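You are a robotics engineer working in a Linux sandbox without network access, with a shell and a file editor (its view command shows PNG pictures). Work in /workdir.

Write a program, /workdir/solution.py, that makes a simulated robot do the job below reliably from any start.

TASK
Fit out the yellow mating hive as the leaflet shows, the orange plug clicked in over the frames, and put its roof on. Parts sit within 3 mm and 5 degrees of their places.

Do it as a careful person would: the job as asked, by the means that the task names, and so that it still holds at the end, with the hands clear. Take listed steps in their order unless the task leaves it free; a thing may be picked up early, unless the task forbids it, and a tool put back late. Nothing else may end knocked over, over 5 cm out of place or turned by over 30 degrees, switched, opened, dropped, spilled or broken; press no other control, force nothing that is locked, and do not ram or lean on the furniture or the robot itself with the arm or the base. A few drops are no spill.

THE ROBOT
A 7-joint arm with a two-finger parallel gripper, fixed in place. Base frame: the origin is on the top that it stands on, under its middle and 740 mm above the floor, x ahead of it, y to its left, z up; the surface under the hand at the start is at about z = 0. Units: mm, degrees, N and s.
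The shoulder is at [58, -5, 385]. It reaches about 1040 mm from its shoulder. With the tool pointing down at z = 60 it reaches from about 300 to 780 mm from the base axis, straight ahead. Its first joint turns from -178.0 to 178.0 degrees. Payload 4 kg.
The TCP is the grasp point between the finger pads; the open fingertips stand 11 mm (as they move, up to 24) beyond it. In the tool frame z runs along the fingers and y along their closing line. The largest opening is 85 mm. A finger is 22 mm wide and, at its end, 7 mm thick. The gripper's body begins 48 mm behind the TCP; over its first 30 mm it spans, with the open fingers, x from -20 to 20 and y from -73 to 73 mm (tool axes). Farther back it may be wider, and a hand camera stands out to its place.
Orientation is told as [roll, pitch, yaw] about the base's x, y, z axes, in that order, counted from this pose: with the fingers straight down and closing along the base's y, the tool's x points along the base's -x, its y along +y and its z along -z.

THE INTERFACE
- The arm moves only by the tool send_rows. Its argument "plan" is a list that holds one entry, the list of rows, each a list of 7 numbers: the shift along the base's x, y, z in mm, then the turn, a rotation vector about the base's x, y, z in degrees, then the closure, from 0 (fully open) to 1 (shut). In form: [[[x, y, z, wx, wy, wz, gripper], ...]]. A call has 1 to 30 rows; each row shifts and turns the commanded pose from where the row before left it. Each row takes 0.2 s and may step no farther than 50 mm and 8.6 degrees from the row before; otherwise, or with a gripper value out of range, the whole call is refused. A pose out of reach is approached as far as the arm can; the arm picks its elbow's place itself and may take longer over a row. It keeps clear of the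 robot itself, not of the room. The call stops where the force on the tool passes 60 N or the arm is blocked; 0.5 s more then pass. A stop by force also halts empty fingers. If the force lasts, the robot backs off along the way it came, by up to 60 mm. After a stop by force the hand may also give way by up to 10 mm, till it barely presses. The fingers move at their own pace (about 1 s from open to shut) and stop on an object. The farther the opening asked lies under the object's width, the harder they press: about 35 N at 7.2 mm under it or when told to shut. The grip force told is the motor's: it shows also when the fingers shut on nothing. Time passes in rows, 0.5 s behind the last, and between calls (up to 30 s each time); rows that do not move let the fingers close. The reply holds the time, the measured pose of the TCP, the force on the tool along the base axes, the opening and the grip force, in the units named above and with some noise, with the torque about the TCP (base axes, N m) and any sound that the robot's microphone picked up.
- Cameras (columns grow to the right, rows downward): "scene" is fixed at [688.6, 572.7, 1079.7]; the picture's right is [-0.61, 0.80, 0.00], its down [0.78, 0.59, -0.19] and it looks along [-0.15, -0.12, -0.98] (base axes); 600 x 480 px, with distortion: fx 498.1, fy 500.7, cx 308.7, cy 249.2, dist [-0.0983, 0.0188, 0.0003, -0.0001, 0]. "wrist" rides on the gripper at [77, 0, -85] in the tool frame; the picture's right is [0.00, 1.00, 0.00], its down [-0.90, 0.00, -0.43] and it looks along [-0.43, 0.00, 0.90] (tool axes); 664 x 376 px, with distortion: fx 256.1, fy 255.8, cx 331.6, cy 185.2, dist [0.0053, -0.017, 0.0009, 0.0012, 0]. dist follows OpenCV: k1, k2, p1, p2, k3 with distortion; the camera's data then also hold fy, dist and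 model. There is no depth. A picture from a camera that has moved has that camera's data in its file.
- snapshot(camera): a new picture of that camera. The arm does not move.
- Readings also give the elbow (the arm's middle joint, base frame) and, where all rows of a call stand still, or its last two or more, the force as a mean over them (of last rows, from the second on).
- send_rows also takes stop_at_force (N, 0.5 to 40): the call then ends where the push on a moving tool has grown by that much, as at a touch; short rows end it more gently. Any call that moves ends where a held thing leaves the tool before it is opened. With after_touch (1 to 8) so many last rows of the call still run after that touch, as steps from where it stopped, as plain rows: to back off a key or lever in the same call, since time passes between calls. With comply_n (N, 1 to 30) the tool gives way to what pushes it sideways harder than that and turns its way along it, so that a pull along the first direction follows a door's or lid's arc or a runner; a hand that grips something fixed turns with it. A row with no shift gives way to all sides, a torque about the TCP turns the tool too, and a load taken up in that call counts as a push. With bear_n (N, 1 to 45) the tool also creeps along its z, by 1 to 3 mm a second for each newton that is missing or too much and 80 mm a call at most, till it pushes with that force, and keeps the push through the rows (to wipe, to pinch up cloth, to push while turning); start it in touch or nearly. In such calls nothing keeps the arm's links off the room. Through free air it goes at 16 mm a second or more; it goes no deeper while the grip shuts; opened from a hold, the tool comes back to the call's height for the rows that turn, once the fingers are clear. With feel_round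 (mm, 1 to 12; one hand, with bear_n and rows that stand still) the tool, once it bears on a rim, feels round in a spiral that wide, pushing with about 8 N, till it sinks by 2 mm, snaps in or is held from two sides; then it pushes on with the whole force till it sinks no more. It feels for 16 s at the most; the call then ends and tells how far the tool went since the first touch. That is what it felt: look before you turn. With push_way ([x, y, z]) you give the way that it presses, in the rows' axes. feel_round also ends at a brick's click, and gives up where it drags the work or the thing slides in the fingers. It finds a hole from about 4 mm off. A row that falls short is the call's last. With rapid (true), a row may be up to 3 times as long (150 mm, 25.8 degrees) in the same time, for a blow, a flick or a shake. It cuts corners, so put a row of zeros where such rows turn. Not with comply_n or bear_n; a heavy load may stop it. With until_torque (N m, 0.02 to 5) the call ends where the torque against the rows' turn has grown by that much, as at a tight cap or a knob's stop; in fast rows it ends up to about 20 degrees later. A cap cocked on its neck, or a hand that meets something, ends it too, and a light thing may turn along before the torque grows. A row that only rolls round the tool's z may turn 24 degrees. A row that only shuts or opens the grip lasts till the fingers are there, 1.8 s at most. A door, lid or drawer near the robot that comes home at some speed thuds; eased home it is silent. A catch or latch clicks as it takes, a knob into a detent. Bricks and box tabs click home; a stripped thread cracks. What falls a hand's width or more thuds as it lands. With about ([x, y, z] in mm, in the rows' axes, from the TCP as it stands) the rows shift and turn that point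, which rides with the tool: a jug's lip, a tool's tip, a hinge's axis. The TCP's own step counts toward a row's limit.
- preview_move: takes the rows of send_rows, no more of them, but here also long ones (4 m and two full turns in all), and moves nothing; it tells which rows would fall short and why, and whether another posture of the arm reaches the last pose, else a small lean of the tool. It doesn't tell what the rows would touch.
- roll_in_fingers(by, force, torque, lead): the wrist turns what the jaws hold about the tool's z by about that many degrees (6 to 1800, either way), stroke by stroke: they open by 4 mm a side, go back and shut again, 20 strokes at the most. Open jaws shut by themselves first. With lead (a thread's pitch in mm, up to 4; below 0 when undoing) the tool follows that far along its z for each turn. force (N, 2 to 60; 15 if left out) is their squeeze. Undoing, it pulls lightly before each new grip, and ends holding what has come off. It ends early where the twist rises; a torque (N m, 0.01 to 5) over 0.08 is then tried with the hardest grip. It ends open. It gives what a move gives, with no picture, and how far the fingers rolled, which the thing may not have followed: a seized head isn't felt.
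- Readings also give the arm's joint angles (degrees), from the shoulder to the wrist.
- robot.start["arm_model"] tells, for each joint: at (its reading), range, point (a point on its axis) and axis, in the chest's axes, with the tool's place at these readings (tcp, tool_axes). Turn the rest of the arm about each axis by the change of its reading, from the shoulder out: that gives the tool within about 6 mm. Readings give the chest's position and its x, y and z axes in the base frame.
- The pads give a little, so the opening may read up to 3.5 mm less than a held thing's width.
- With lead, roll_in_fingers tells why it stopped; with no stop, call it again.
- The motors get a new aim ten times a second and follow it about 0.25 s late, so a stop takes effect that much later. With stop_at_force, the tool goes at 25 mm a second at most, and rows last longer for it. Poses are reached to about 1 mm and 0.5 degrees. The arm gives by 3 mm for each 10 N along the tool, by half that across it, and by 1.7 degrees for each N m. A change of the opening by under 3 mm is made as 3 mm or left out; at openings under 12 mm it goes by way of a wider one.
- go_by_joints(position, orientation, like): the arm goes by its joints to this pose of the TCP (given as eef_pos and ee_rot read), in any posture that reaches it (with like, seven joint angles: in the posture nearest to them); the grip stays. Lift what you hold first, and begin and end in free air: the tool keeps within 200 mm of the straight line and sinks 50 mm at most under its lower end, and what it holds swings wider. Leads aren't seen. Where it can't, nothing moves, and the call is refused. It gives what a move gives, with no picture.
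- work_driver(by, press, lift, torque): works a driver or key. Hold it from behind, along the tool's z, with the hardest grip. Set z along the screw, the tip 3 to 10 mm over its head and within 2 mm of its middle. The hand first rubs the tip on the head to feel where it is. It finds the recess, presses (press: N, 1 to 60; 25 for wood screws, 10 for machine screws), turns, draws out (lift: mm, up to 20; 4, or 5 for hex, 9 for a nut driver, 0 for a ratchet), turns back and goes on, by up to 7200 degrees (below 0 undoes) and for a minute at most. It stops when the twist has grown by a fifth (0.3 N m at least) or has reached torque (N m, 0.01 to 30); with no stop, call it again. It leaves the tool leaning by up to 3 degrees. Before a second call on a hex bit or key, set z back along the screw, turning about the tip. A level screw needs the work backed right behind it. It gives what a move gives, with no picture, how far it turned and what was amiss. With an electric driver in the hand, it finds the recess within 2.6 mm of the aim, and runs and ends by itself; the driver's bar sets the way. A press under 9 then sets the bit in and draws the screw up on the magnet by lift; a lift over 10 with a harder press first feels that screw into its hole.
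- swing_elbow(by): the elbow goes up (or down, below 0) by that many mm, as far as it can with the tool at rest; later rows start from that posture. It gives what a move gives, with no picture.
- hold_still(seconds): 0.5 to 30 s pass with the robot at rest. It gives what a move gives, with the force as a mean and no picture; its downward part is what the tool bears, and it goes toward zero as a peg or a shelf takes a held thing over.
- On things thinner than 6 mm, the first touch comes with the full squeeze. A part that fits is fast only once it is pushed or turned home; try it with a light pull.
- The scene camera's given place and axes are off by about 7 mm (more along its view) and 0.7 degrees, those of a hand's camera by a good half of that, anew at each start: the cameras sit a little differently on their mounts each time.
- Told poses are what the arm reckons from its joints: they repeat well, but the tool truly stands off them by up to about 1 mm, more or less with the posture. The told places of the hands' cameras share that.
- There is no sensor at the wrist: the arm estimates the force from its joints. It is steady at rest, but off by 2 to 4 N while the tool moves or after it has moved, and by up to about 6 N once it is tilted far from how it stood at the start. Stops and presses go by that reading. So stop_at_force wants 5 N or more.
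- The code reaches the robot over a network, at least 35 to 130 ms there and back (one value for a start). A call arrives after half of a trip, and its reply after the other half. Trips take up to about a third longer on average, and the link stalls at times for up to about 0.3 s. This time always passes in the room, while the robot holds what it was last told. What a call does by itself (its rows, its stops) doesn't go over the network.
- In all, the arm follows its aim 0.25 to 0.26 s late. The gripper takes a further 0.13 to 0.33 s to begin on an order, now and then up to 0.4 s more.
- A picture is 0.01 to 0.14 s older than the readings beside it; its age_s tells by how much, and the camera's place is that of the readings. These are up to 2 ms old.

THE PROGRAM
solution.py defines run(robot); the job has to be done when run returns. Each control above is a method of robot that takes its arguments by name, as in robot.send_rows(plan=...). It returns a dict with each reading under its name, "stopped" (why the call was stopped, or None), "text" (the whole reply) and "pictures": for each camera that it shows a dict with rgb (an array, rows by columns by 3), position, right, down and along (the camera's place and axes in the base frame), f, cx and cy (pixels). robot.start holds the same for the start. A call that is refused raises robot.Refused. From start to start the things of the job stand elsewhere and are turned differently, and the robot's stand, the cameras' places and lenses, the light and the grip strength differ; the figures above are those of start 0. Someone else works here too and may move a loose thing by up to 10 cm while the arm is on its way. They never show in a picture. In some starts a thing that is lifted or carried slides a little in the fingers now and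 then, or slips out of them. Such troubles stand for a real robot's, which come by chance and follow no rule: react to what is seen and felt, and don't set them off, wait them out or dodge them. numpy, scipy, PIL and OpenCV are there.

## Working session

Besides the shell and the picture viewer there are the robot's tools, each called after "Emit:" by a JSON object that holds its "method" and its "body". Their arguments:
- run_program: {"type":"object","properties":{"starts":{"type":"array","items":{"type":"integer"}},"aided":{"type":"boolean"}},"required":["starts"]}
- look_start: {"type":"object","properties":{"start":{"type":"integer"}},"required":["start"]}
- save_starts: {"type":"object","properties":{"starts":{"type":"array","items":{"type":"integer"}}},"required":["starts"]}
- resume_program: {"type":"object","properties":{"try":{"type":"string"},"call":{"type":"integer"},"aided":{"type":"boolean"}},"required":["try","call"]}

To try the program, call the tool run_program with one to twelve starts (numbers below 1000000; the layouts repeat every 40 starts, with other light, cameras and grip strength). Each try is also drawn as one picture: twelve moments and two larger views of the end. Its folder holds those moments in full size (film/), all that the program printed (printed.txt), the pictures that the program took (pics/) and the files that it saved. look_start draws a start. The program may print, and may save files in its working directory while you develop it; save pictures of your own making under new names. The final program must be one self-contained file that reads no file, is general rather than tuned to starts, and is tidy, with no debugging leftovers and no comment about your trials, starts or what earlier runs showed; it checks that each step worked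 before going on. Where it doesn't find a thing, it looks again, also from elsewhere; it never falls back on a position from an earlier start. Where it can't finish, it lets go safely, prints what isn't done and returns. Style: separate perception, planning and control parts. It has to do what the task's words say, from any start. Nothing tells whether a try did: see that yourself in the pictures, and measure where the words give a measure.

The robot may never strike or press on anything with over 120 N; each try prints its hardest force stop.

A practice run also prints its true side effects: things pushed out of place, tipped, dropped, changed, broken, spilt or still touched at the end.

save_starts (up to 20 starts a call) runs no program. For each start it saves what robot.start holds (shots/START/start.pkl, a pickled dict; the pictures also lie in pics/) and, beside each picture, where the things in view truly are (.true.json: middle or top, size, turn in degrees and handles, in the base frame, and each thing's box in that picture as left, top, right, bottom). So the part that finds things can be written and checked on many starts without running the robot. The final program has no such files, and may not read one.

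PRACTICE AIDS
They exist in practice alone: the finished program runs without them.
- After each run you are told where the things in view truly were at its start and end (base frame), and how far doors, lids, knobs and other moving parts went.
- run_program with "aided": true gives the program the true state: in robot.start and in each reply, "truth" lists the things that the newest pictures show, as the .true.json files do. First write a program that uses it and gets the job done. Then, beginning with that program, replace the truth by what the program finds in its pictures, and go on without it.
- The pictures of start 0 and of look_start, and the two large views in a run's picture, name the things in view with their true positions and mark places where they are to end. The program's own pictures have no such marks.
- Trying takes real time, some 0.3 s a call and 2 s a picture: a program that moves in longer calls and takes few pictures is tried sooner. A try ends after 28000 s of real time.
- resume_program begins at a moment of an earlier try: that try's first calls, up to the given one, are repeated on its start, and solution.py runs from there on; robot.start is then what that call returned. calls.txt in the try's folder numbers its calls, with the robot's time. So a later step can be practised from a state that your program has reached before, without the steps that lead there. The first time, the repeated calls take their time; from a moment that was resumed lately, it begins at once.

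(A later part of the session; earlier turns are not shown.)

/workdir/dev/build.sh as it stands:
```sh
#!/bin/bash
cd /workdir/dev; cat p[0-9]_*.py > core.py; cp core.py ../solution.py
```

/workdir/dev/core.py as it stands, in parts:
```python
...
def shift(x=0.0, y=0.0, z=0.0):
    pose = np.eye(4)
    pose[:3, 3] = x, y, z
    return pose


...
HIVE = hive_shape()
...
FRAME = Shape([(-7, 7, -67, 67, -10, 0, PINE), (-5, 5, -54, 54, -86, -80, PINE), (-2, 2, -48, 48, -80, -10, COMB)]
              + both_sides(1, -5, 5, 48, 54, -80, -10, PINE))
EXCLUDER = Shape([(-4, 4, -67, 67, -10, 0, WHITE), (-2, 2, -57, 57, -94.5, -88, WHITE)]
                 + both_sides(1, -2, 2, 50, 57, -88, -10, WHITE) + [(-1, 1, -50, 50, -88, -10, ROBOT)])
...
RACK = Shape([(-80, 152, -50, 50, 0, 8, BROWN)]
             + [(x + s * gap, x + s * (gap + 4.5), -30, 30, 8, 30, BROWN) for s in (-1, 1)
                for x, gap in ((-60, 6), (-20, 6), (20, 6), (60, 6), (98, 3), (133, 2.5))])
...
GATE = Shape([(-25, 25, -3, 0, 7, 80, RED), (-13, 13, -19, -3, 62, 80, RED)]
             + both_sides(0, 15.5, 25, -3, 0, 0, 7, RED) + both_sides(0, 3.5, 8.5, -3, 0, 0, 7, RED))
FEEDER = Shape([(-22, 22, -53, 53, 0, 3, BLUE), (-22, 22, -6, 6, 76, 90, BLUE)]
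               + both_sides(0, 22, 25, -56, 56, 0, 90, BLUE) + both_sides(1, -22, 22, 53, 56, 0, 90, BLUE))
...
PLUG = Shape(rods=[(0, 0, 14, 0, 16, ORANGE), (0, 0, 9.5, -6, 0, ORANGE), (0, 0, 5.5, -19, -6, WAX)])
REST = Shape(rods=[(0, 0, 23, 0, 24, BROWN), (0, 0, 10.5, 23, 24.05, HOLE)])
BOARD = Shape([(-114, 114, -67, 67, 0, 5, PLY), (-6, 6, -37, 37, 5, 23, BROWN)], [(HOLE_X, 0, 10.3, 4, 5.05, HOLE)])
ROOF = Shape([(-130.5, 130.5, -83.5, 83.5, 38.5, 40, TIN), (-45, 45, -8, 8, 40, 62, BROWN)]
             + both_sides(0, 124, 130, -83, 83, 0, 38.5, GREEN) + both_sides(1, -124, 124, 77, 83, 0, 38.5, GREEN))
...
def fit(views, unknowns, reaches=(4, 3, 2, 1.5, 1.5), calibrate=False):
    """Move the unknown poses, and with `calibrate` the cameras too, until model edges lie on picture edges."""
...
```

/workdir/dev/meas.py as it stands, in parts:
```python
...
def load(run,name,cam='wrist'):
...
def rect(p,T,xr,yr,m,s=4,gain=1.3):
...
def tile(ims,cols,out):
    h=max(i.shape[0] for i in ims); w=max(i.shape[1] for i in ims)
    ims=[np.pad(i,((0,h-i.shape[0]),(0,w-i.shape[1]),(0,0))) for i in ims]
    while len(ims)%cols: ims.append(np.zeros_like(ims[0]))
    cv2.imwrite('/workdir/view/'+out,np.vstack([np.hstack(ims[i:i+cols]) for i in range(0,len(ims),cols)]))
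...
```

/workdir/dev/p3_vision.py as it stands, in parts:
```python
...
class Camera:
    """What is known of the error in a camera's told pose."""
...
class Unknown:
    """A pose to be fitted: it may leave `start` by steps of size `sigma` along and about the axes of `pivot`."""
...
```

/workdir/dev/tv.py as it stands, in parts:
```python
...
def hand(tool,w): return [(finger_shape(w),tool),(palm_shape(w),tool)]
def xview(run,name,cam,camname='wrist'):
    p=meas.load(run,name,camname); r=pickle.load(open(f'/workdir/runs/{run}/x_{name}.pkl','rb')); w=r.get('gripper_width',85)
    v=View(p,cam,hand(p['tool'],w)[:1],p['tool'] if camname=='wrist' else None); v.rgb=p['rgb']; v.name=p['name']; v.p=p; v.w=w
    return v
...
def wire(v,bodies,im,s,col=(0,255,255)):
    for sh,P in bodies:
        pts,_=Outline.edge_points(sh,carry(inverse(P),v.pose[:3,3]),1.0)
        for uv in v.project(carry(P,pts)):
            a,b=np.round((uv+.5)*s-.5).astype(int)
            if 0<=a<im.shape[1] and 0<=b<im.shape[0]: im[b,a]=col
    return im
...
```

```bash
cd /workdir/dev; cat tv.py t1.py kin0.py mont.py
```

```text
import pickle,json,time,sys,glob
from core import *
import meas
np.set_printoptions(precision=2,suppress=True,linewidth=170)
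def hand(tool,w): return [(finger_shape(w),tool),(palm_shape(w),tool)]
def xview(run,name,cam,camname='wrist'):
    p=meas.load(run,name,camname); r=pickle.load(open(f'/workdir/runs/{run}/x_{name}.pkl','rb')); w=r.get('gripper_width',85)
    v=View(p,cam,hand(p['tool'],w)[:1],p['tool'] if camname=='wrist' else None); v.rgb=p['rgb']; v.name=p['name']; v.p=p; v.w=w
    return v
GATE_LYING=shift(z=2.9)@turn(x=75.56)
def true_things(th):
    out=[]
    for t in th:
        n=t['name'].split()[-1]; c=t['centre']; Z=turn(z=t['yaw']); P=shift(*c)@Z
        if n=='hive': out.append((n,HIVE,P@shift(0,15,-57)))
        if n=='frame': out.append((n,FRAME,P@shift(z=43)))
        if n=='excluder': out+= [(n,EXCLUDER,P@shift(z=47.3)),('rack',RACK,P@shift(-98,0,-c[2]))]
        if n=='gate': out.append((n,GATE,shift(c[0],c[1],3.5)@Z@turn(x=75.56)@shift(0,9.5,-40)))
        if n=='feeder': out.append((n,FEEDER,P@shift(z=-45)))
        if n=='board': out.append((n,BOARD,P@shift(z=-c[2])))
        if n=='roof': out.append((n,ROOF,P@shift(z=-31)))
        if n=='plug': out.append((n,PLUG,P@turn(y=90)@shift(z=1.5)))
        if n=='rest': out.append((n,REST,P@shift(z=-12)))
        if n=='leaflet': out.append((n,LEAFLET,P@shift(0,-96,-133)@LEAFLET_LEAN))
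    return out
def draw(v,bodies,others=(),s=2,rgb=None):
    im=cv2.resize((v.rgb if rgb is None else rgb)[:,:,::-1],None,fx=s,fy=s,interpolation=cv2.INTER_CUBIC)
    for i,(sh,P) in enumerate(bodies):
        o=Outline(v,sh,P,[b for j,b in enumerate(bodies) if j!=i]+list(others)+v.robot,spacing=8/s)
        if not len(o.uv): continue
        d,m=o.match(v,2.)
        for uv,dd,mm in zip(o.uv,d,m):
            cv2.circle(im,tuple(int(a) for a in np.round((uv+.5)*s-.5)),1,(255,0,255) if mm<.1 else (0,255,0) if abs(dd)<.6 else (0,0,255),-1)
    return im
def wire(v,bodies,im,s,col=(0,255,255)):
    for sh,P in bodies:
        pts,_=Outline.edge_points(sh,carry(inverse(P),v.pose[:3,3]),1.0)
        for uv in v.project(carry(P,pts)):
            a,b=np.round((uv+.5)*s-.5).astype(int)
            if 0<=a<im.shape[1] and 0<=b<im.shape[0]: im[b,a]=col
    return im
A,B=meas.A,meas.B
from tv import *
cam=Camera([3,3,3,.4,.4,.4]); sc=Camera([7,7,10,.7,.7,.7])
V=[xview(B,n,cam) for n in ('hive1','hive2','hive3','hive6','slot0','slot2','slot3','board1','roof0','roof1','roof2','gate1')]+[xview(A,n,cam) for n in ('hive4','hive5','hive2','hold0','hold1','plug0','plug1','plug2','feed1')]
th=true_things(json.load(open('../shots/1/pics/000_scene.true.json'))['things'])
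U=[Unknown(sh,P,shift(*P[:3,3]),[3,3,.3,.05,.05,2] if n not in('frame','excluder') else [3,3,1,1,1,2],[(a,b) for m,a,b in th if b is not P]) for n,sh,P in th if n!='leaflet']
t=time.time(); fit(V,U,calibrate=True); print(time.time()-t,cam.error)
for (n,_,_),u in zip([a for a in th if a[0]!='leaflet'],U): print(n,u.error)
bodies=[(u.shape,u.pose) for u in U]
pickle.dump(([(n,u.pose) for (n,_,_),u in zip([a for a in th if a[0]!='leaflet'],U)],cam.error,{v.name:v.wobble for v in V}),open('s1.pkl','wb'))
D={v.name:v for v in V}
meas.tile([draw(D['006hive2'],bodies,s=3)[200:800,400:1600],draw(D['005hive4'],bodies,s=5)[700:1300,1200:2000],draw(D['006hive6'],bodies,s=3)[100:900,200:1400],draw(D['006slot3'],bodies,s=3)[300:1100,400:1200]],2,'a.png')
class Kin:
    def __init__(self, model, chest):
        at = np.radians(model['at'])
        self.lo, self.hi = np.array(model['range'], float).T
        self.point = np.array(model['point'], float) + chest
        self.axis = np.array(model['axis'], float); self.axis /= np.linalg.norm(self.axis, axis=1)[:, None]
        self.tcp = np.array(model['tcp'], float) + chest; self.tool = np.array(model['tool_axes'], float).T
        p, R, pts, ax = self.fk(-np.degrees(at)[None])
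        self.tcp, self.tool, self.point, self.axis = p[0], R[0], pts[0], ax[0]
    def fk(self, q):
        q = np.radians(q); n = len(q)
        R = np.broadcast_to(np.eye(3), (n, 3, 3)); t = np.zeros((n, 3)); pts = []; ax = []
        for i in range(7):
            a, P = self.axis[i], self.point[i]
            pts.append(R @ P + t); ax.append(R @ a)
            K = np.cross(np.eye(3), a)
            Ri = np.eye(3) + np.sin(q[:, i, None, None]) * K + (1 - np.cos(q[:, i, None, None])) * (K @ K)
            R = R @ Ri; t = pts[-1] - R @ P
        return R @ self.tcp + t, R @ self.tool, np.stack(pts, 1), np.stack(ax, 1)
    def step(self, q, p, R, damp=1e-4):
        pc, Rc, pts, ax = self.fk(q)
        J = np.concatenate([np.cross(ax, pc[:, None] - pts) / 300, ax], 2).transpose(0, 2, 1)
        e = np.concatenate([(p - pc) / 300, Rot.from_matrix(R @ Rc.transpose(0, 2, 1)).as_rotvec()], 1)
        dq = (J.transpose(0, 2, 1) @ np.linalg.solve(J @ J.transpose(0, 2, 1) + damp * np.eye(6), e[..., None]))[..., 0]
        return q + np.degrees(dq), np.linalg.norm(e, axis=1) * 300
    def ik(self, p, R, swivel=np.arange(-60, 61, 10)):
        S = np.array([self.point[0, 0], self.point[0, 1], self.point[1, 2]])
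        Lu = self.point[3, 2] - S[2]; Lf = self.point[5, 2] - self.point[3, 2]; Lt = self.tcp[2] - self.point[5, 2]
        w = p - Lt * R[:, 2] - S; d = np.linalg.norm(w)
        if d > Lu + Lf - 1 or d < 200: return np.zeros((0, 7))
        w /= d; up = np.array([0, 0, 1.]) - w[2] * w; up /= np.linalg.norm(up)
        s = np.radians(swivel)[:, None]; c = (Lu ** 2 + d ** 2 - Lf ** 2) / (2 * Lu * d)
        u = c * w + np.sqrt(1 - c * c) * (np.cos(s) * up + np.sin(s) * np.cross(w, up))
        f = (d * w - Lu * u) / Lf; y = np.cross(u, f); y /= np.linalg.norm(y, axis=1)[:, None]
        R3 = np.stack([np.cross(y, u), y, u], 2); R4 = np.stack([np.cross(y, f), y, f], 2)
        import warnings
        with warnings.catch_warnings():
            warnings.simplefilter('ignore')
            a = Rot.from_matrix(R3).as_euler('ZYZ', degrees=True) * [1, 1, -1]
            b = Rot.from_matrix(R4.transpose(0, 2, 1) @ R @ self.tool.T).as_euler('ZYZ', degrees=True) * [-1, 1, -1]
        q4 = np.degrees(np.arccos(np.sum(u * f, 1)))[:, None]
        fl = lambda e: e * [1, -1, 1] + [180, 0, 180]
        q = np.vstack([np.hstack([x, q4, z]) for x in (a, fl(a)) for z in (b, fl(b))])
        for _ in range(5): q, e = self.step(q, p, R)
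        q = (q + 180) % 360 - 180
        return q[(e < .5) & np.all((q > self.lo + 2) & (q < self.hi - 2), 1)]
import sys,cv2,numpy as np
# usage: out cols scale files...
out,cols,sc=sys.argv[1],int(sys.argv[2]),float(sys.argv[3])
ims=[]
for f in sys.argv[4:]:
    im=cv2.imread(f); im=cv2.resize(im,None,fx=sc,fy=sc,interpolation=cv2.INTER_CUBIC if sc>1 else cv2.INTER_AREA)
    cv2.putText(im,f.split('/')[-1][:-4],(4,14),0,.5,(0,255,255),1); ims.append(im)
h=max(i.shape[0] for i in ims); w=max(i.shape[1] for i in ims)
ims=[np.pad(i,((0,h-i.shape[0]),(0,w-i.shape[1]),(0,0))) for i in ims]
while len(ims)%cols: ims.append(np.zeros_like(ims[0]))
cv2.imwrite(out,np.vstack([np.hstack(ims[i:i+cols]) for i in range(0,len(ims),cols)]))
```

View /workdir/start0/pics/000_scene.png

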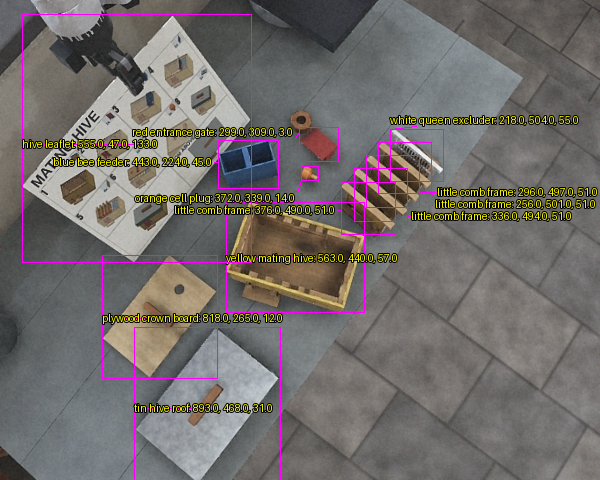

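```bash
cd /workdir/dev; cat meas.py xlib.py; ls ../runs/*; python -c "
import json;d=json.load(open('../shots/1/pics/000_scene.true.json'));print(d.keys());[print(t) for t in d['things']]"
```

```text
import sys,pickle,glob,re
sys.path.insert(0,'/workdir/dev')
from p1_geometry import *
from scipy.optimize import least_squares
np.set_printoptions(precision=2,suppress=True,linewidth=150)
import os
GAM=float(os.environ.get('GAM',2.2))
def load(run,name,cam='wrist'):
    r=pickle.load(open(f'/workdir/runs/{run}/x_{name}.pkl','rb')); p=dict(r['pictures'][cam])
    T=np.eye(4); T[:3,:3]=Rotation.from_matrix(np.c_[p['right'],p['down'],p['along']]).as_matrix(); T[:3,3]=p['position']; p['T']=T; p['name']=run[:3]+name
    if 'eef_pos' not in r:
        l=[l for l in open(f'/workdir/runs/{run}/printed.txt') if l.startswith(name+' [')][0]
        g=re.findall(r'\[.*?\]',l); r['eef_pos']=eval(g[0]); r['ee_rot']=eval(g[1])
    p['tool']=pose_of_reading(r)
    if cam=='wrist':
        N=shift(76.9,0,-84.1)@turn(-19.99,-19.95,88.38)
        t=T@inverse(N); t[:3,3]=r['eef_pos']; p['tool']=t; p['T']=t@N
    p['f32']=p['rgb'].astype(np.float32); p['lin']=(p['f32']/255)**GAM
    return p
def proj(p,pts,m=np.zeros(6)):
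    T=p['T']@shift(*m[:3])@turn(*m[3:6]); c=carry(inverse(T),pts); x=c[...,0]/c[...,2]; y=c[...,1]/c[...,2]
    k1,k2,p1,p2,k3=p['dist']; r=x*x+y*y; s=1+r*(k1+r*(k2+r*k3))
    u=x*s+2*p1*x*y+p2*(r+2*x*x); v=y*s+p1*(r+2*y*y)+2*p2*x*y
    bad=(r>2.9)|(c[...,2]<5)
    return np.where(bad[...,None],-999,np.stack([p['f']*u+p['cx'],p['fy']*v+p['cy']],-1))
def rect(p,T,xr,yr,m,s=4,gain=1.3):
    X,Y=np.meshgrid(np.arange(xr[0],xr[1],1/s),np.arange(yr[1],yr[0],-1/s))
    uv=proj(p,carry(T,np.stack([X,Y,0*X],-1)),m).astype(np.float32)
    im=np.clip(cv2.remap(p['f32'],uv[...,0],uv[...,1],cv2.INTER_CUBIC)*gain,0,255).astype(np.uint8)[:,:,::-1].copy()
    for x in range(int(np.ceil(xr[0]/5)*5),int(xr[1]),5):
        u=int((x-xr[0])*s); cv2.line(im,(u,0),(u,10 if x%10 else 18),(0,255,255),1)
        if x%10==0:
            im[::6,u]=(0,255,255)
            if x%20==0 or s>5: cv2.putText(im,str(x),(u+2,28),0,.4,(0,255,255),1)
    for y in range(int(np.ceil(yr[0]/5)*5),int(yr[1]),5):
        v=min(int((yr[1]-y)*s),im.shape[0]-1); cv2.line(im,(0,v),(10,v),(0,255,255),1)
        if y%10==0: im[v,::6]=(0,255,255); cv2.putText(im,str(y),(12,v-2),0,.4,(0,255,255),1)
    return im
def profile(p,uv,n,rng):
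    o=np.arange(-rng-1,rng+1.01,.5); t=n[:,::-1]*[1,-1]
    pr=0
    for k in (-1,0,1):
        g=(uv[:,None]+o[None,:,None]*n[:,None]+k*t[:,None]).astype(np.float32)
        pr=pr+cv2.remap(p['lin'],g[...,0],g[...,1],cv2.INTER_CUBIC)/3
    return o[1:-1],np.linalg.norm(pr[:,2:]-pr[:,:-2],axis=2)*255/GAM/np.maximum(pr.mean((1,2)),.01)[:,None]**(1-1/GAM)
def find(p,uv,n,rng):
    o,g=profile(p,uv,n,rng)
    pk=(g[:,1:-1]>=g[:,:-2])&(g[:,1:-1]>g[:,2:]); sc=pk*g[:,1:-1]*np.exp(-.5*(o[1:-1]/(rng*.7))**2)
    i=sc.argmax(1)+1; r=np.arange(len(i)); a,b,c=g[r,i-1],g[r,i],g[r,i+1]
    return o[i]+.25*(a-c)/(a-2*b+c-1e-6), np.where(sc.max(1)>0,b,0)
def fit(views,edges,x0,free,rngs=(6,4,3,2,2,2),sig={},show=None,minc=6):
    """edges(x)-> list of (a,b,viewnames or None) in world; x dict of params incl m0..m5"""
    x=dict(x0); M=lambda x:np.array([x[f'm{i}'] for i in range(6)])
    def pts(x,counts=None):
        E=edges(x); counts=counts or [max(2,int(np.linalg.norm(e[1]-e[0])/3)) for e in E]
        P=np.vstack([e[0]+(e[1]-e[0])*((np.arange(c)+1)/(c+1))[:,None] for e,c in zip(E,counts)])
        D=np.vstack([np.tile(unit(e[1]-e[0]),(c,1)) for e,c in zip(E,counts)])
        return P,D,counts,[e[2] if len(e)>2 else None for e,c in zip(E,counts) for _ in range(c)]
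    for rng in rngs:
        P,D,counts,who=pts(x); obs=[]
        for p in views:
            uv=proj(p,P,M(x)); t=unit(proj(p,P+.1*D,M(x))-uv); n=t[:,::-1]*[1,-1]
            h,w=p['rgb'].shape[:2]
            ok=(uv[:,0]>8)&(uv[:,0]<w-8)&(uv[:,1]>8)&(uv[:,1]<h-8)&np.array([a is None or p['name'] in a for a in who])
            if w==664: ok&=~((uv[:,1]>225)&(np.abs(uv[:,0]-332)>80)&(np.abs(uv[:,0]-332)<125+(uv[:,1]-225)*1.6))
            i=np.flatnonzero(ok)
            if not len(i): continue
            d,s=find(p,uv[i],n[i],rng); k=s>minc
            obs.append((p,i[k],(uv[i]+d[:,None]*n[i])[k],n[i][k]))
        def res(v,split=False):
            y={**x,**dict(zip(free,v))}; P=pts(y,counts)[0]
            r=[np.sum((proj(p,P[i],M(y))-q)*n,1) for p,i,q,n in obs]
            if split: return r
            return np.concatenate(r+[np.array([(y[k]-x0[k])/s for k,s in sig.items()])])
        s=least_squares(res,[x[k] for k in free],loss='cauchy',f_scale=rng/5); x.update(zip(free,s.x))
    print({k:round(float(x[k]),2) for k in free}); print([(o[0]['name'],len(r),round(float(np.median(np.abs(r))),2)) for o,r in zip(obs,res(s.x,True)) if len(r)])
    if show:
        ims=[]
        for (p,i,q,n),r in zip(obs,res(s.x,True)):
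            im=cv2.resize(p['rgb'][:,:,::-1],None,fx=2,fy=2,interpolation=cv2.INTER_CUBIC)
            for a,e in zip(q+n*r[:,None],r): cv2.circle(im,tuple(int(v) for v in np.round(a*2+.5)),1,(0,255,0) if abs(e)<.5 else (0,0,255),-1)
            cv2.imwrite(f'/workdir/view/{show}_{p["name"]}.png',im)
    return x
def loop(T,x0,x1,y0,y1,z,who=None):
    c=carry(T,[[x0,y0,z],[x1,y0,z],[x1,y1,z],[x0,y1,z]]); return [(c[i],c[(i+1)%4],who) for i in range(4)]
def tile(ims,cols,out):
    h=max(i.shape[0] for i in ims); w=max(i.shape[1] for i in ims)
    ims=[np.pad(i,((0,h-i.shape[0]),(0,w-i.shape[1]),(0,0))) for i in ims]
    while len(ims)%cols: ims.append(np.zeros_like(ims[0]))
    cv2.imwrite('/workdir/view/'+out,np.vstack([np.hstack(ims[i:i+cols]) for i in range(0,len(ims),cols)]))
A='005_start1'; B='006_start1'
import numpy as np, pickle, cv2
from scipy.spatial.transform import Rotation as Rot
D0 = np.diag([-1.,1.,-1.])
def Rz(a): return Rot.from_euler('z',a,degrees=True).as_matrix()
def Ry(a): return Rot.from_euler('y',a,degrees=True).as_matrix()
def Rx(a): return Rot.from_euler('x',a,degrees=True).as_matrix()
def tool_R(rpy): return Rot.from_euler('xyz',rpy,degrees=True).as_matrix()@D0
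def rpy_of(R): return Rot.from_matrix(R@D0).as_euler('xyz',degrees=True)
CAM_P=np.array([77.,0,-85]); CAM_TILT=25.5
class X:
    def __init__(s,robot):
        s.r=robot; s.last=robot.start; s.g=0.; s.n=0; s.log=[]
        s.sync(); s.K=Kin(robot.start['arm_model'],np.array([0,0,384.8]))
    def best(s,p,R):
        q=s.K.ik(np.array(p,float),R)
        if not len(q): return None
        c=np.abs(q[:,2])*1.0+np.abs(q[:,4])*.3+np.sum(np.maximum(0,20-np.minimum(q-s.K.lo,s.K.hi-q))**2,1)*.3
        return q[np.argmin(c)]
    def jump(s,p,R,q=None):
        q=s.best(p,R) if q is None else q
        if q is None: print('NO IK',p); return None
        t=s.last['time']; q0=np.array(s.last['joint angles'])
        try: s.last=s.r.go_by_joints(position=[float(v) for v in p],orientation=[float(v) for v in rpy_of(R)],like=[float(v) for v in q])
        except s.r.Refused as e: print('REFUSED',e); return None
        print('jump dt %.1f maxdq %.0f'%(s.last['time']-t,np.abs(q-q0).max()),'qerr',np.round(s.last['joint angles']-q,1),'perr',np.round(s.last['eef_pos']-np.array(p),1),s.last['stopped'])
        s.p,s.R=np.array(p,float),R
        return s.last
    def sync(s):
        s.p=np.array(s.last['eef_pos'],float); s.R=tool_R(s.last['ee_rot'])
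    def rows(s,rows,**k):
        s.last=s.r.send_rows(plan=[[[float(v) for v in r] for r in rows]],**k)
        return s.last
    def go(s,p=None,R=None,g=None,step=40,astep=8,tail=1,**k):
        p=s.p if p is None else np.array(p,float); R=s.R if R is None else R
        if g is not None: s.g=g
        d=p-s.p; w=Rot.from_matrix(R@s.R.T).as_rotvec(degrees=True)
        n=max(1,int(np.ceil(max(np.linalg.norm(d)/step,np.linalg.norm(w)/astep))))
        rows=[list(d/n)+list(w/n)+[s.g]]*n+[[0]*6+[s.g]]*tail
        for i in range(0,len(rows),30):
            r=s.rows(rows[i:i+30],**k)
            if r['stopped']: print('STOP',r['stopped']); s.sync(); return r
        s.p,s.R=p,R
        e=np.array(r['eef_pos'])-p
        if np.linalg.norm(e)>3: print('off',e.round(1),r['text']); s.sync()
        return r
    def grip(s,g):
        s.g=g; return s.rows([[0]*6+[g]])
    def look(s,target,dist,az,el,**k):
        # camera looks along azimuth az, elevation el (90 = straight down); camera on the near side of the hand
        R=Rz(az)@Ry(-(90-el-CAM_TILT))@D0
        al=R@np.array([-np.sin(np.radians(CAM_TILT)),0,np.cos(np.radians(CAM_TILT))])
        c=np.array(target,float)-dist*al
        return s.go(c-R@CAM_P,R,**k)
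    def snap(s,name,cam='wrist'):
        r=s.r.snapshot(camera=cam); pic=r['pictures'][cam]
        cv2.imwrite(f'x_{name}.png',pic['rgb'][:,:,::-1])
        pickle.dump({**s.last,**r},open(f'x_{name}.pkl','wb'))
        print(name,s.last['eef_pos'],s.last['ee_rot'],s.last.get('joint angles'),s.last['time'])
        return r
../runs/002_start1:
pics

../runs/004_start1:
calls.txt
film
film.png
pics
printed.txt
solution.py
x_leaf.pkl
x_leaf.png
x_leaf00.pkl
x_leaf00.png
x_leaf01.pkl
x_leaf01.png
x_leaf02.pkl
x_leaf02.png
x_leaf03.pkl
x_leaf03.png
x_leaf10.pkl
x_leaf10.png
x_leaf11.pkl
x_leaf11.png
x_leaf12.pkl
x_leaf12.png
x_leaf13.pkl
x_leaf13.png

../runs/005_start1:
calls.txt
film
film.png
pics
printed.txt
solution.py
x_board0.pkl
x_board0.png
x_board1.pkl
x_board1.png
x_feed0.pkl
x_feed0.png
x_feed1.pkl
x_feed1.png
x_feed2.pkl
x_feed2.png
x_gate0.pkl
x_gate0.png
x_gate1.pkl
x_gate1.png
x_gate2.pkl
x_gate2.png
x_gate3.pkl
x_gate3.png
x_hive0.pkl
x_hive0.png
x_hive1.pkl
x_hive1.png
x_hive2.pkl
x_hive2.png
x_hive3.pkl
x_hive3.png
x_hive4.pkl
x_hive4.png
x_hive5.pkl
x_hive5.png
x_hold0.pkl
x_hold0.png
x_hold1.pkl
x_hold1.png
x_hold2.pkl
x_hold2.png
x_hold3.pkl
x_hold3.png
x_hold4.pkl
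x_hold4.png
x_plug0.pkl
x_plug0.png
x_plug1.pkl
x_plug1.png
x_plug2.pkl
x_plug2.png
x_rest0.pkl
x_rest0.png
x_rest1.pkl
x_rest1.png
x_roof0.pkl
x_roof0.png
x_roof1.pkl
x_roof1.png

../runs/006_start1:
calls.txt
film
film.png
pics
printed.txt
solution.py
x_board1.pkl
x_board1.png
x_closed.pkl
x_closed.png
x_g0.pkl
x_g0.png
x_g2.pkl
x_g2.png
x_g4.pkl
x_g4.png
x_g6.pkl
x_g6.png
x_g8.pkl
x_g8.png
x_gate0.pkl
x_gate0.png
x_gate1.pkl
x_gate1.png
x_gate2.pkl
x_gate2.png
x_hand0.pkl
x_hand0.png
x_hand1.pkl
x_hand1.png
x_hand2.pkl
x_hand2.png
x_hand3.pkl
x_hand3.png
x_hive1.pkl
x_hive1.png
x_hive2.pkl
x_hive2.png
x_hive3.pkl
x_hive3.png
x_hive6.pkl
x_hive6.png
x_roof0.pkl
x_roof0.png
x_roof1.pkl
x_roof1.png
x_roof2.pkl
x_roof2.png
x_scene.pkl
x_scene.png
x_slot0.pkl
x_slot0.png
x_slot1.pkl
x_slot1.png
x_slot2.pkl
x_slot2.png
x_slot3.pkl
x_slot3.png
x_stand0.pkl
x_stand0.png
x_stand1.pkl
x_stand1.png
dict_keys(['time_s', 'things'])
{'name': 'yellow mating hive', 'centre': [507.0, 445.0, 57.0], 'size': [242.0, 178.0, 114.0], 'yaw': -174.0, 'tilt': 0, 'foot_top_z': [0.0, 114.0], 'box': [239, 198, 378, 322]}
{'name': 'little comb frame', 'centre': [302.0, 510.0, 51.0], 'size': [14.0, 134.0, 86.0], 'yaw': -176.0, 'tilt': 0, 'foot_top_z': [8.0, 94.0], 'box': [398, 234, 431, 300]}
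{'name': 'little comb frame', 'centre': [262.0, 508.0, 51.0], 'size': [14.0, 134.0, 86.0], 'yaw': -176.0, 'tilt': 0, 'foot_top_z': [8.0, 94.0], 'box': [415, 229, 449, 293]}
{'name': 'little comb frame', 'centre': [222.0, 505.0, 51.0], 'size': [14.0, 134.0, 86.0], 'yaw': -176.0, 'tilt': 0, 'foot_top_z': [8.0, 94.0], 'box': [431, 223, 468, 287]}
{'name': 'little comb frame', 'centre': [182.0, 502.0, 51.0], 'size': [14.0, 134.0, 86.0], 'yaw': -176.0, 'tilt': 0, 'foot_top_z': [8.0, 94.0], 'box': [449, 217, 486, 281]}
{'name': 'white queen excluder', 'centre': [144.0, 500.0, 55.0], 'size': [8.0, 134.0, 94.0], 'yaw': -176.0, 'tilt': 0, 'foot_top_z': [8.0, 103.0], 'box': [466, 211, 503, 275]}
{'name': 'red entrance gate', 'centre': [157.0, 303.0, 3.0], 'size': [50.0, 19.0, 80.0], 'yaw': -120.0, 'tilt': 76, 'foot_top_z': [-16.0, 22.0], 'box': [422, 159, 462, 183]}
{'name': 'blue bee feeder', 'centre': [332.0, 370.0, 45.0], 'size': [50.0, 112.0, 90.0], 'yaw': -1.0, 'tilt': 0, 'foot_top_z': [0.0, 90.0], 'box': [360, 178, 402, 244]}
{'name': 'plywood crown board', 'centre': [843.0, 312.0, 12.0], 'size': [228.0, 134.0, 23.0], 'yaw': -178.0, 'tilt': 0, 'foot_top_z': [0.0, 23.0], 'box': [96, 206, 207, 293]}
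{'name': 'tin hive roof', 'centre': [805.0, 510.0, 31.0], 'size': [261.0, 167.0, 62.0], 'yaw': -179.0, 'tilt': 0, 'foot_top_z': [0.0, 62.0], 'box': [112, 276, 252, 388]}
{'name': 'orange cell plug', 'centre': [560.0, 286.0, 14.0], 'size': [28.0, 28.0, 35.0], 'yaw': 115.0, 'tilt': 91, 'foot_top_z': [0.0, 28.0], 'box': [264, 198, 280, 215]}
{'name': 'wooden plug rest', 'centre': [230.0, 295.0, 12.0], 'size': [48.0, 48.0, 24.0], 'yaw': 180.0, 'tilt': 0, 'foot_top_z': [0.0, 24.0], 'box': [401, 163, 423, 186]}
{'name': 'slotted frame holder', 'centre': [206.0, 504.0, 15.0], 'size': [232.0, 100.0, 30.0], 'yaw': -176.0, 'tilt': 0, 'foot_top_z': [0.0, 30.0], 'box': [392, 224, 505, 298]}
{'name': 'hive leaflet', 'centre': [517.0, 91.0, 133.0], 'size': [420.0, 193.0, 265.0], 'yaw': 177.0, 'tilt': 0, 'foot_top_z': [0.0, 265.0], 'box': [143, 19, 365, 181]}
```

```bash
cd /workdir/dev; python mont.py ../view/a.png 2 1.3 ../runs/004_start1/x_leaf.png ../runs/006_start1/x_hive2.png ../runs/006_start1/x_slot0.png ../runs/006_start1/x_slot3.png ../runs/006_start1/x_hive6.png ../runs/006_start1/x_gate1.png; python mont.py ../view/b.png 3 1.0 ../runs/006_start1/x_hand[0-3].png ../runs/006_start1/x_stand[01].png
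```

```text
(no output)
```

View /workdir/view/a.png

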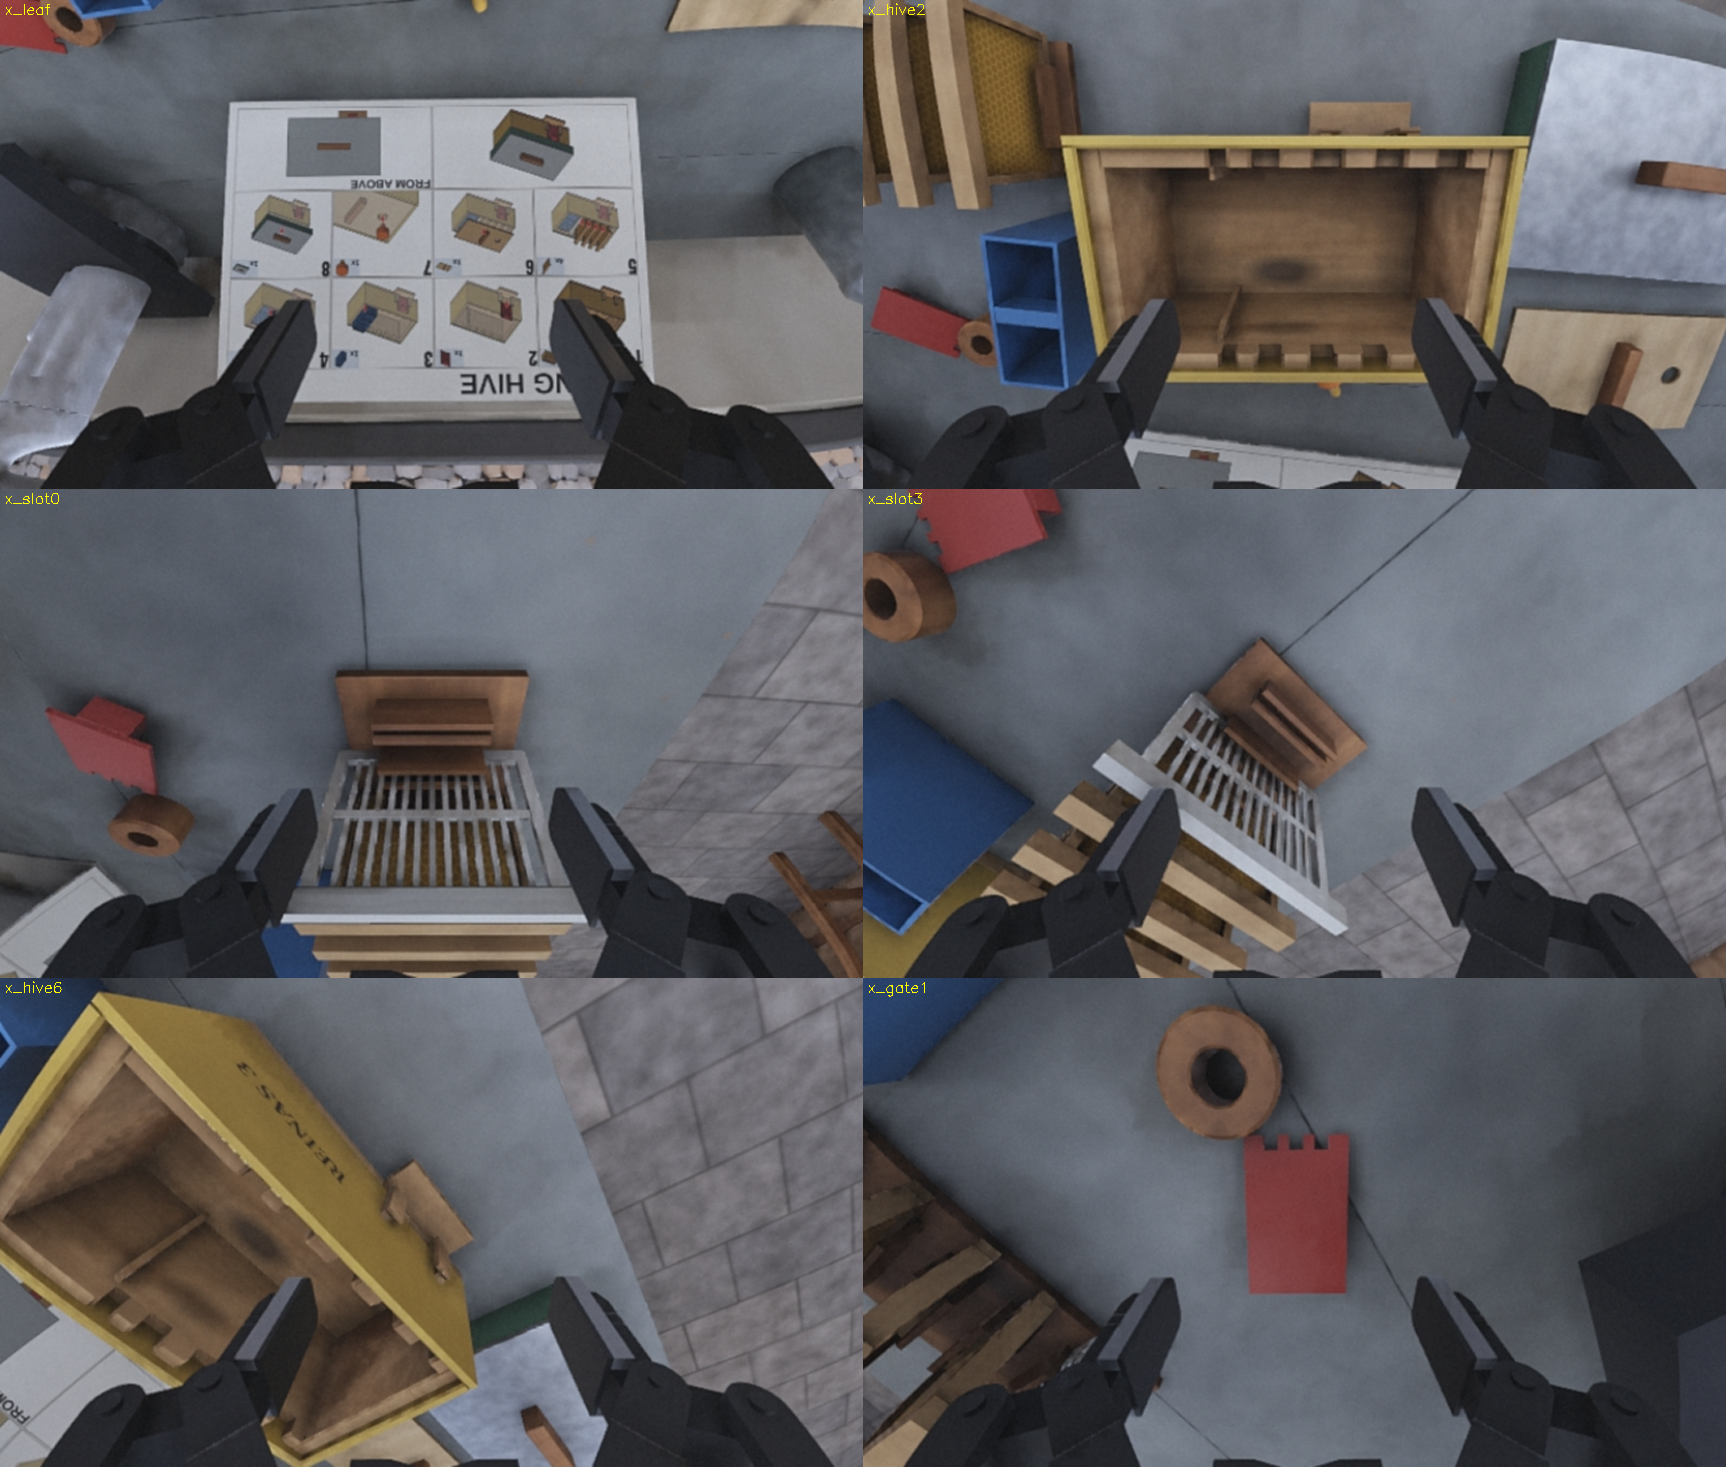

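View /workdir/view/b.png

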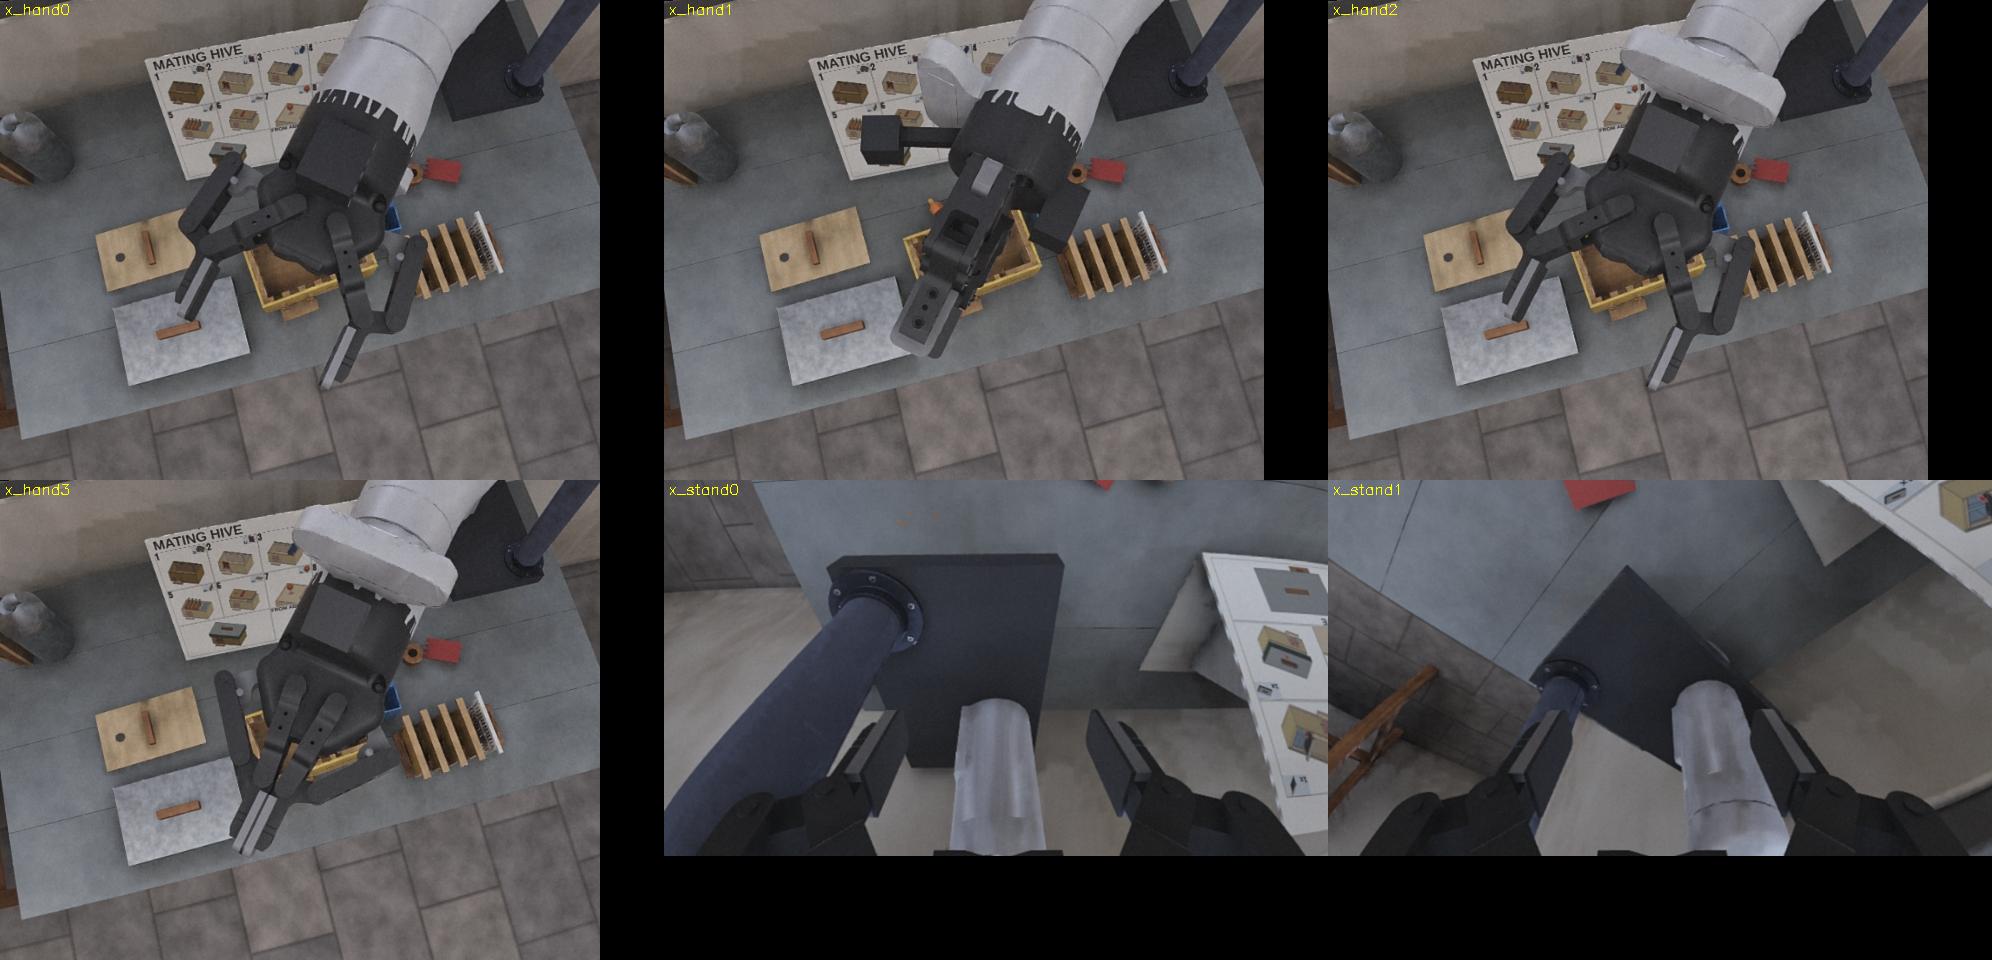

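```bash
cd /workdir/dev; ./build.sh; cat > t2.py <<'E'
from tv import *
poses,cerr,wob=pickle.load(open('s1.pkl','rb'))
cam=Camera([3,3,3,.4,.4,.4]); cam.error=cerr; sc=Camera([7,7,10,.7,.7,.7])
SH=dict(hive=HIVE,frame=FRAME,excluder=EXCLUDER,rack=RACK,gate=GATE,feeder=FEEDER,board=BOARD,roof=ROOF,plug=PLUG,rest=REST)
bodies=[(SH[n],P) for n,P in poses]
v=xview(B,'scene',sc,'scene'); v.robot=[]
U=[Unknown(s,P,P,[.01]*6,[b for b in bodies if b[1] is not P]) for s,P in bodies]
fit([v],U,reaches=(6,4,3,2,2),calibrate=True); print(sc.error)
ims=[]
for n in ('hand0','hand1','hand2','hand3'):
    v=xview(B,n,sc,'scene'); im=cv2.resize(v.rgb[:,:,::-1],None,fx=2,fy=2,interpolation=cv2.INTER_CUBIC); im=np.clip(im*1.6,0,255).astype(np.uint8)
    ims.append(wire(v,hand(v.p['tool'],v.w),im,2)[:850,300:1000])
meas.tile(ims,2,'a.png')
ims=[]
for n in ('stand0','stand1'):
    p=meas.load(B,n); print(p['tool'])
    for z in (0,100): ims.append(meas.rect(p,shift(z=z),(-250,250),(-250,250),cerr,s=1.5,gain=2.2))
meas.tile(ims,2,'b.png')
E
python t2.py
```

```text
[ 7.14 -0.57  7.75 -0.2  -0.36 -0.65]
[[  0.     1.     0.    59.8 ]
 [  0.97  -0.    -0.25 196.9 ]
 [ -0.25   0.    -0.97 266.9 ]
 [  0.     0.     0.     1.  ]]
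[[  0.7    0.71  -0.12 138.2 ]
 [  0.7   -0.71  -0.12 178.5 ]
 [ -0.17   0.    -0.99 315.7 ]
 [  0.     0.     0.     1.  ]]
```

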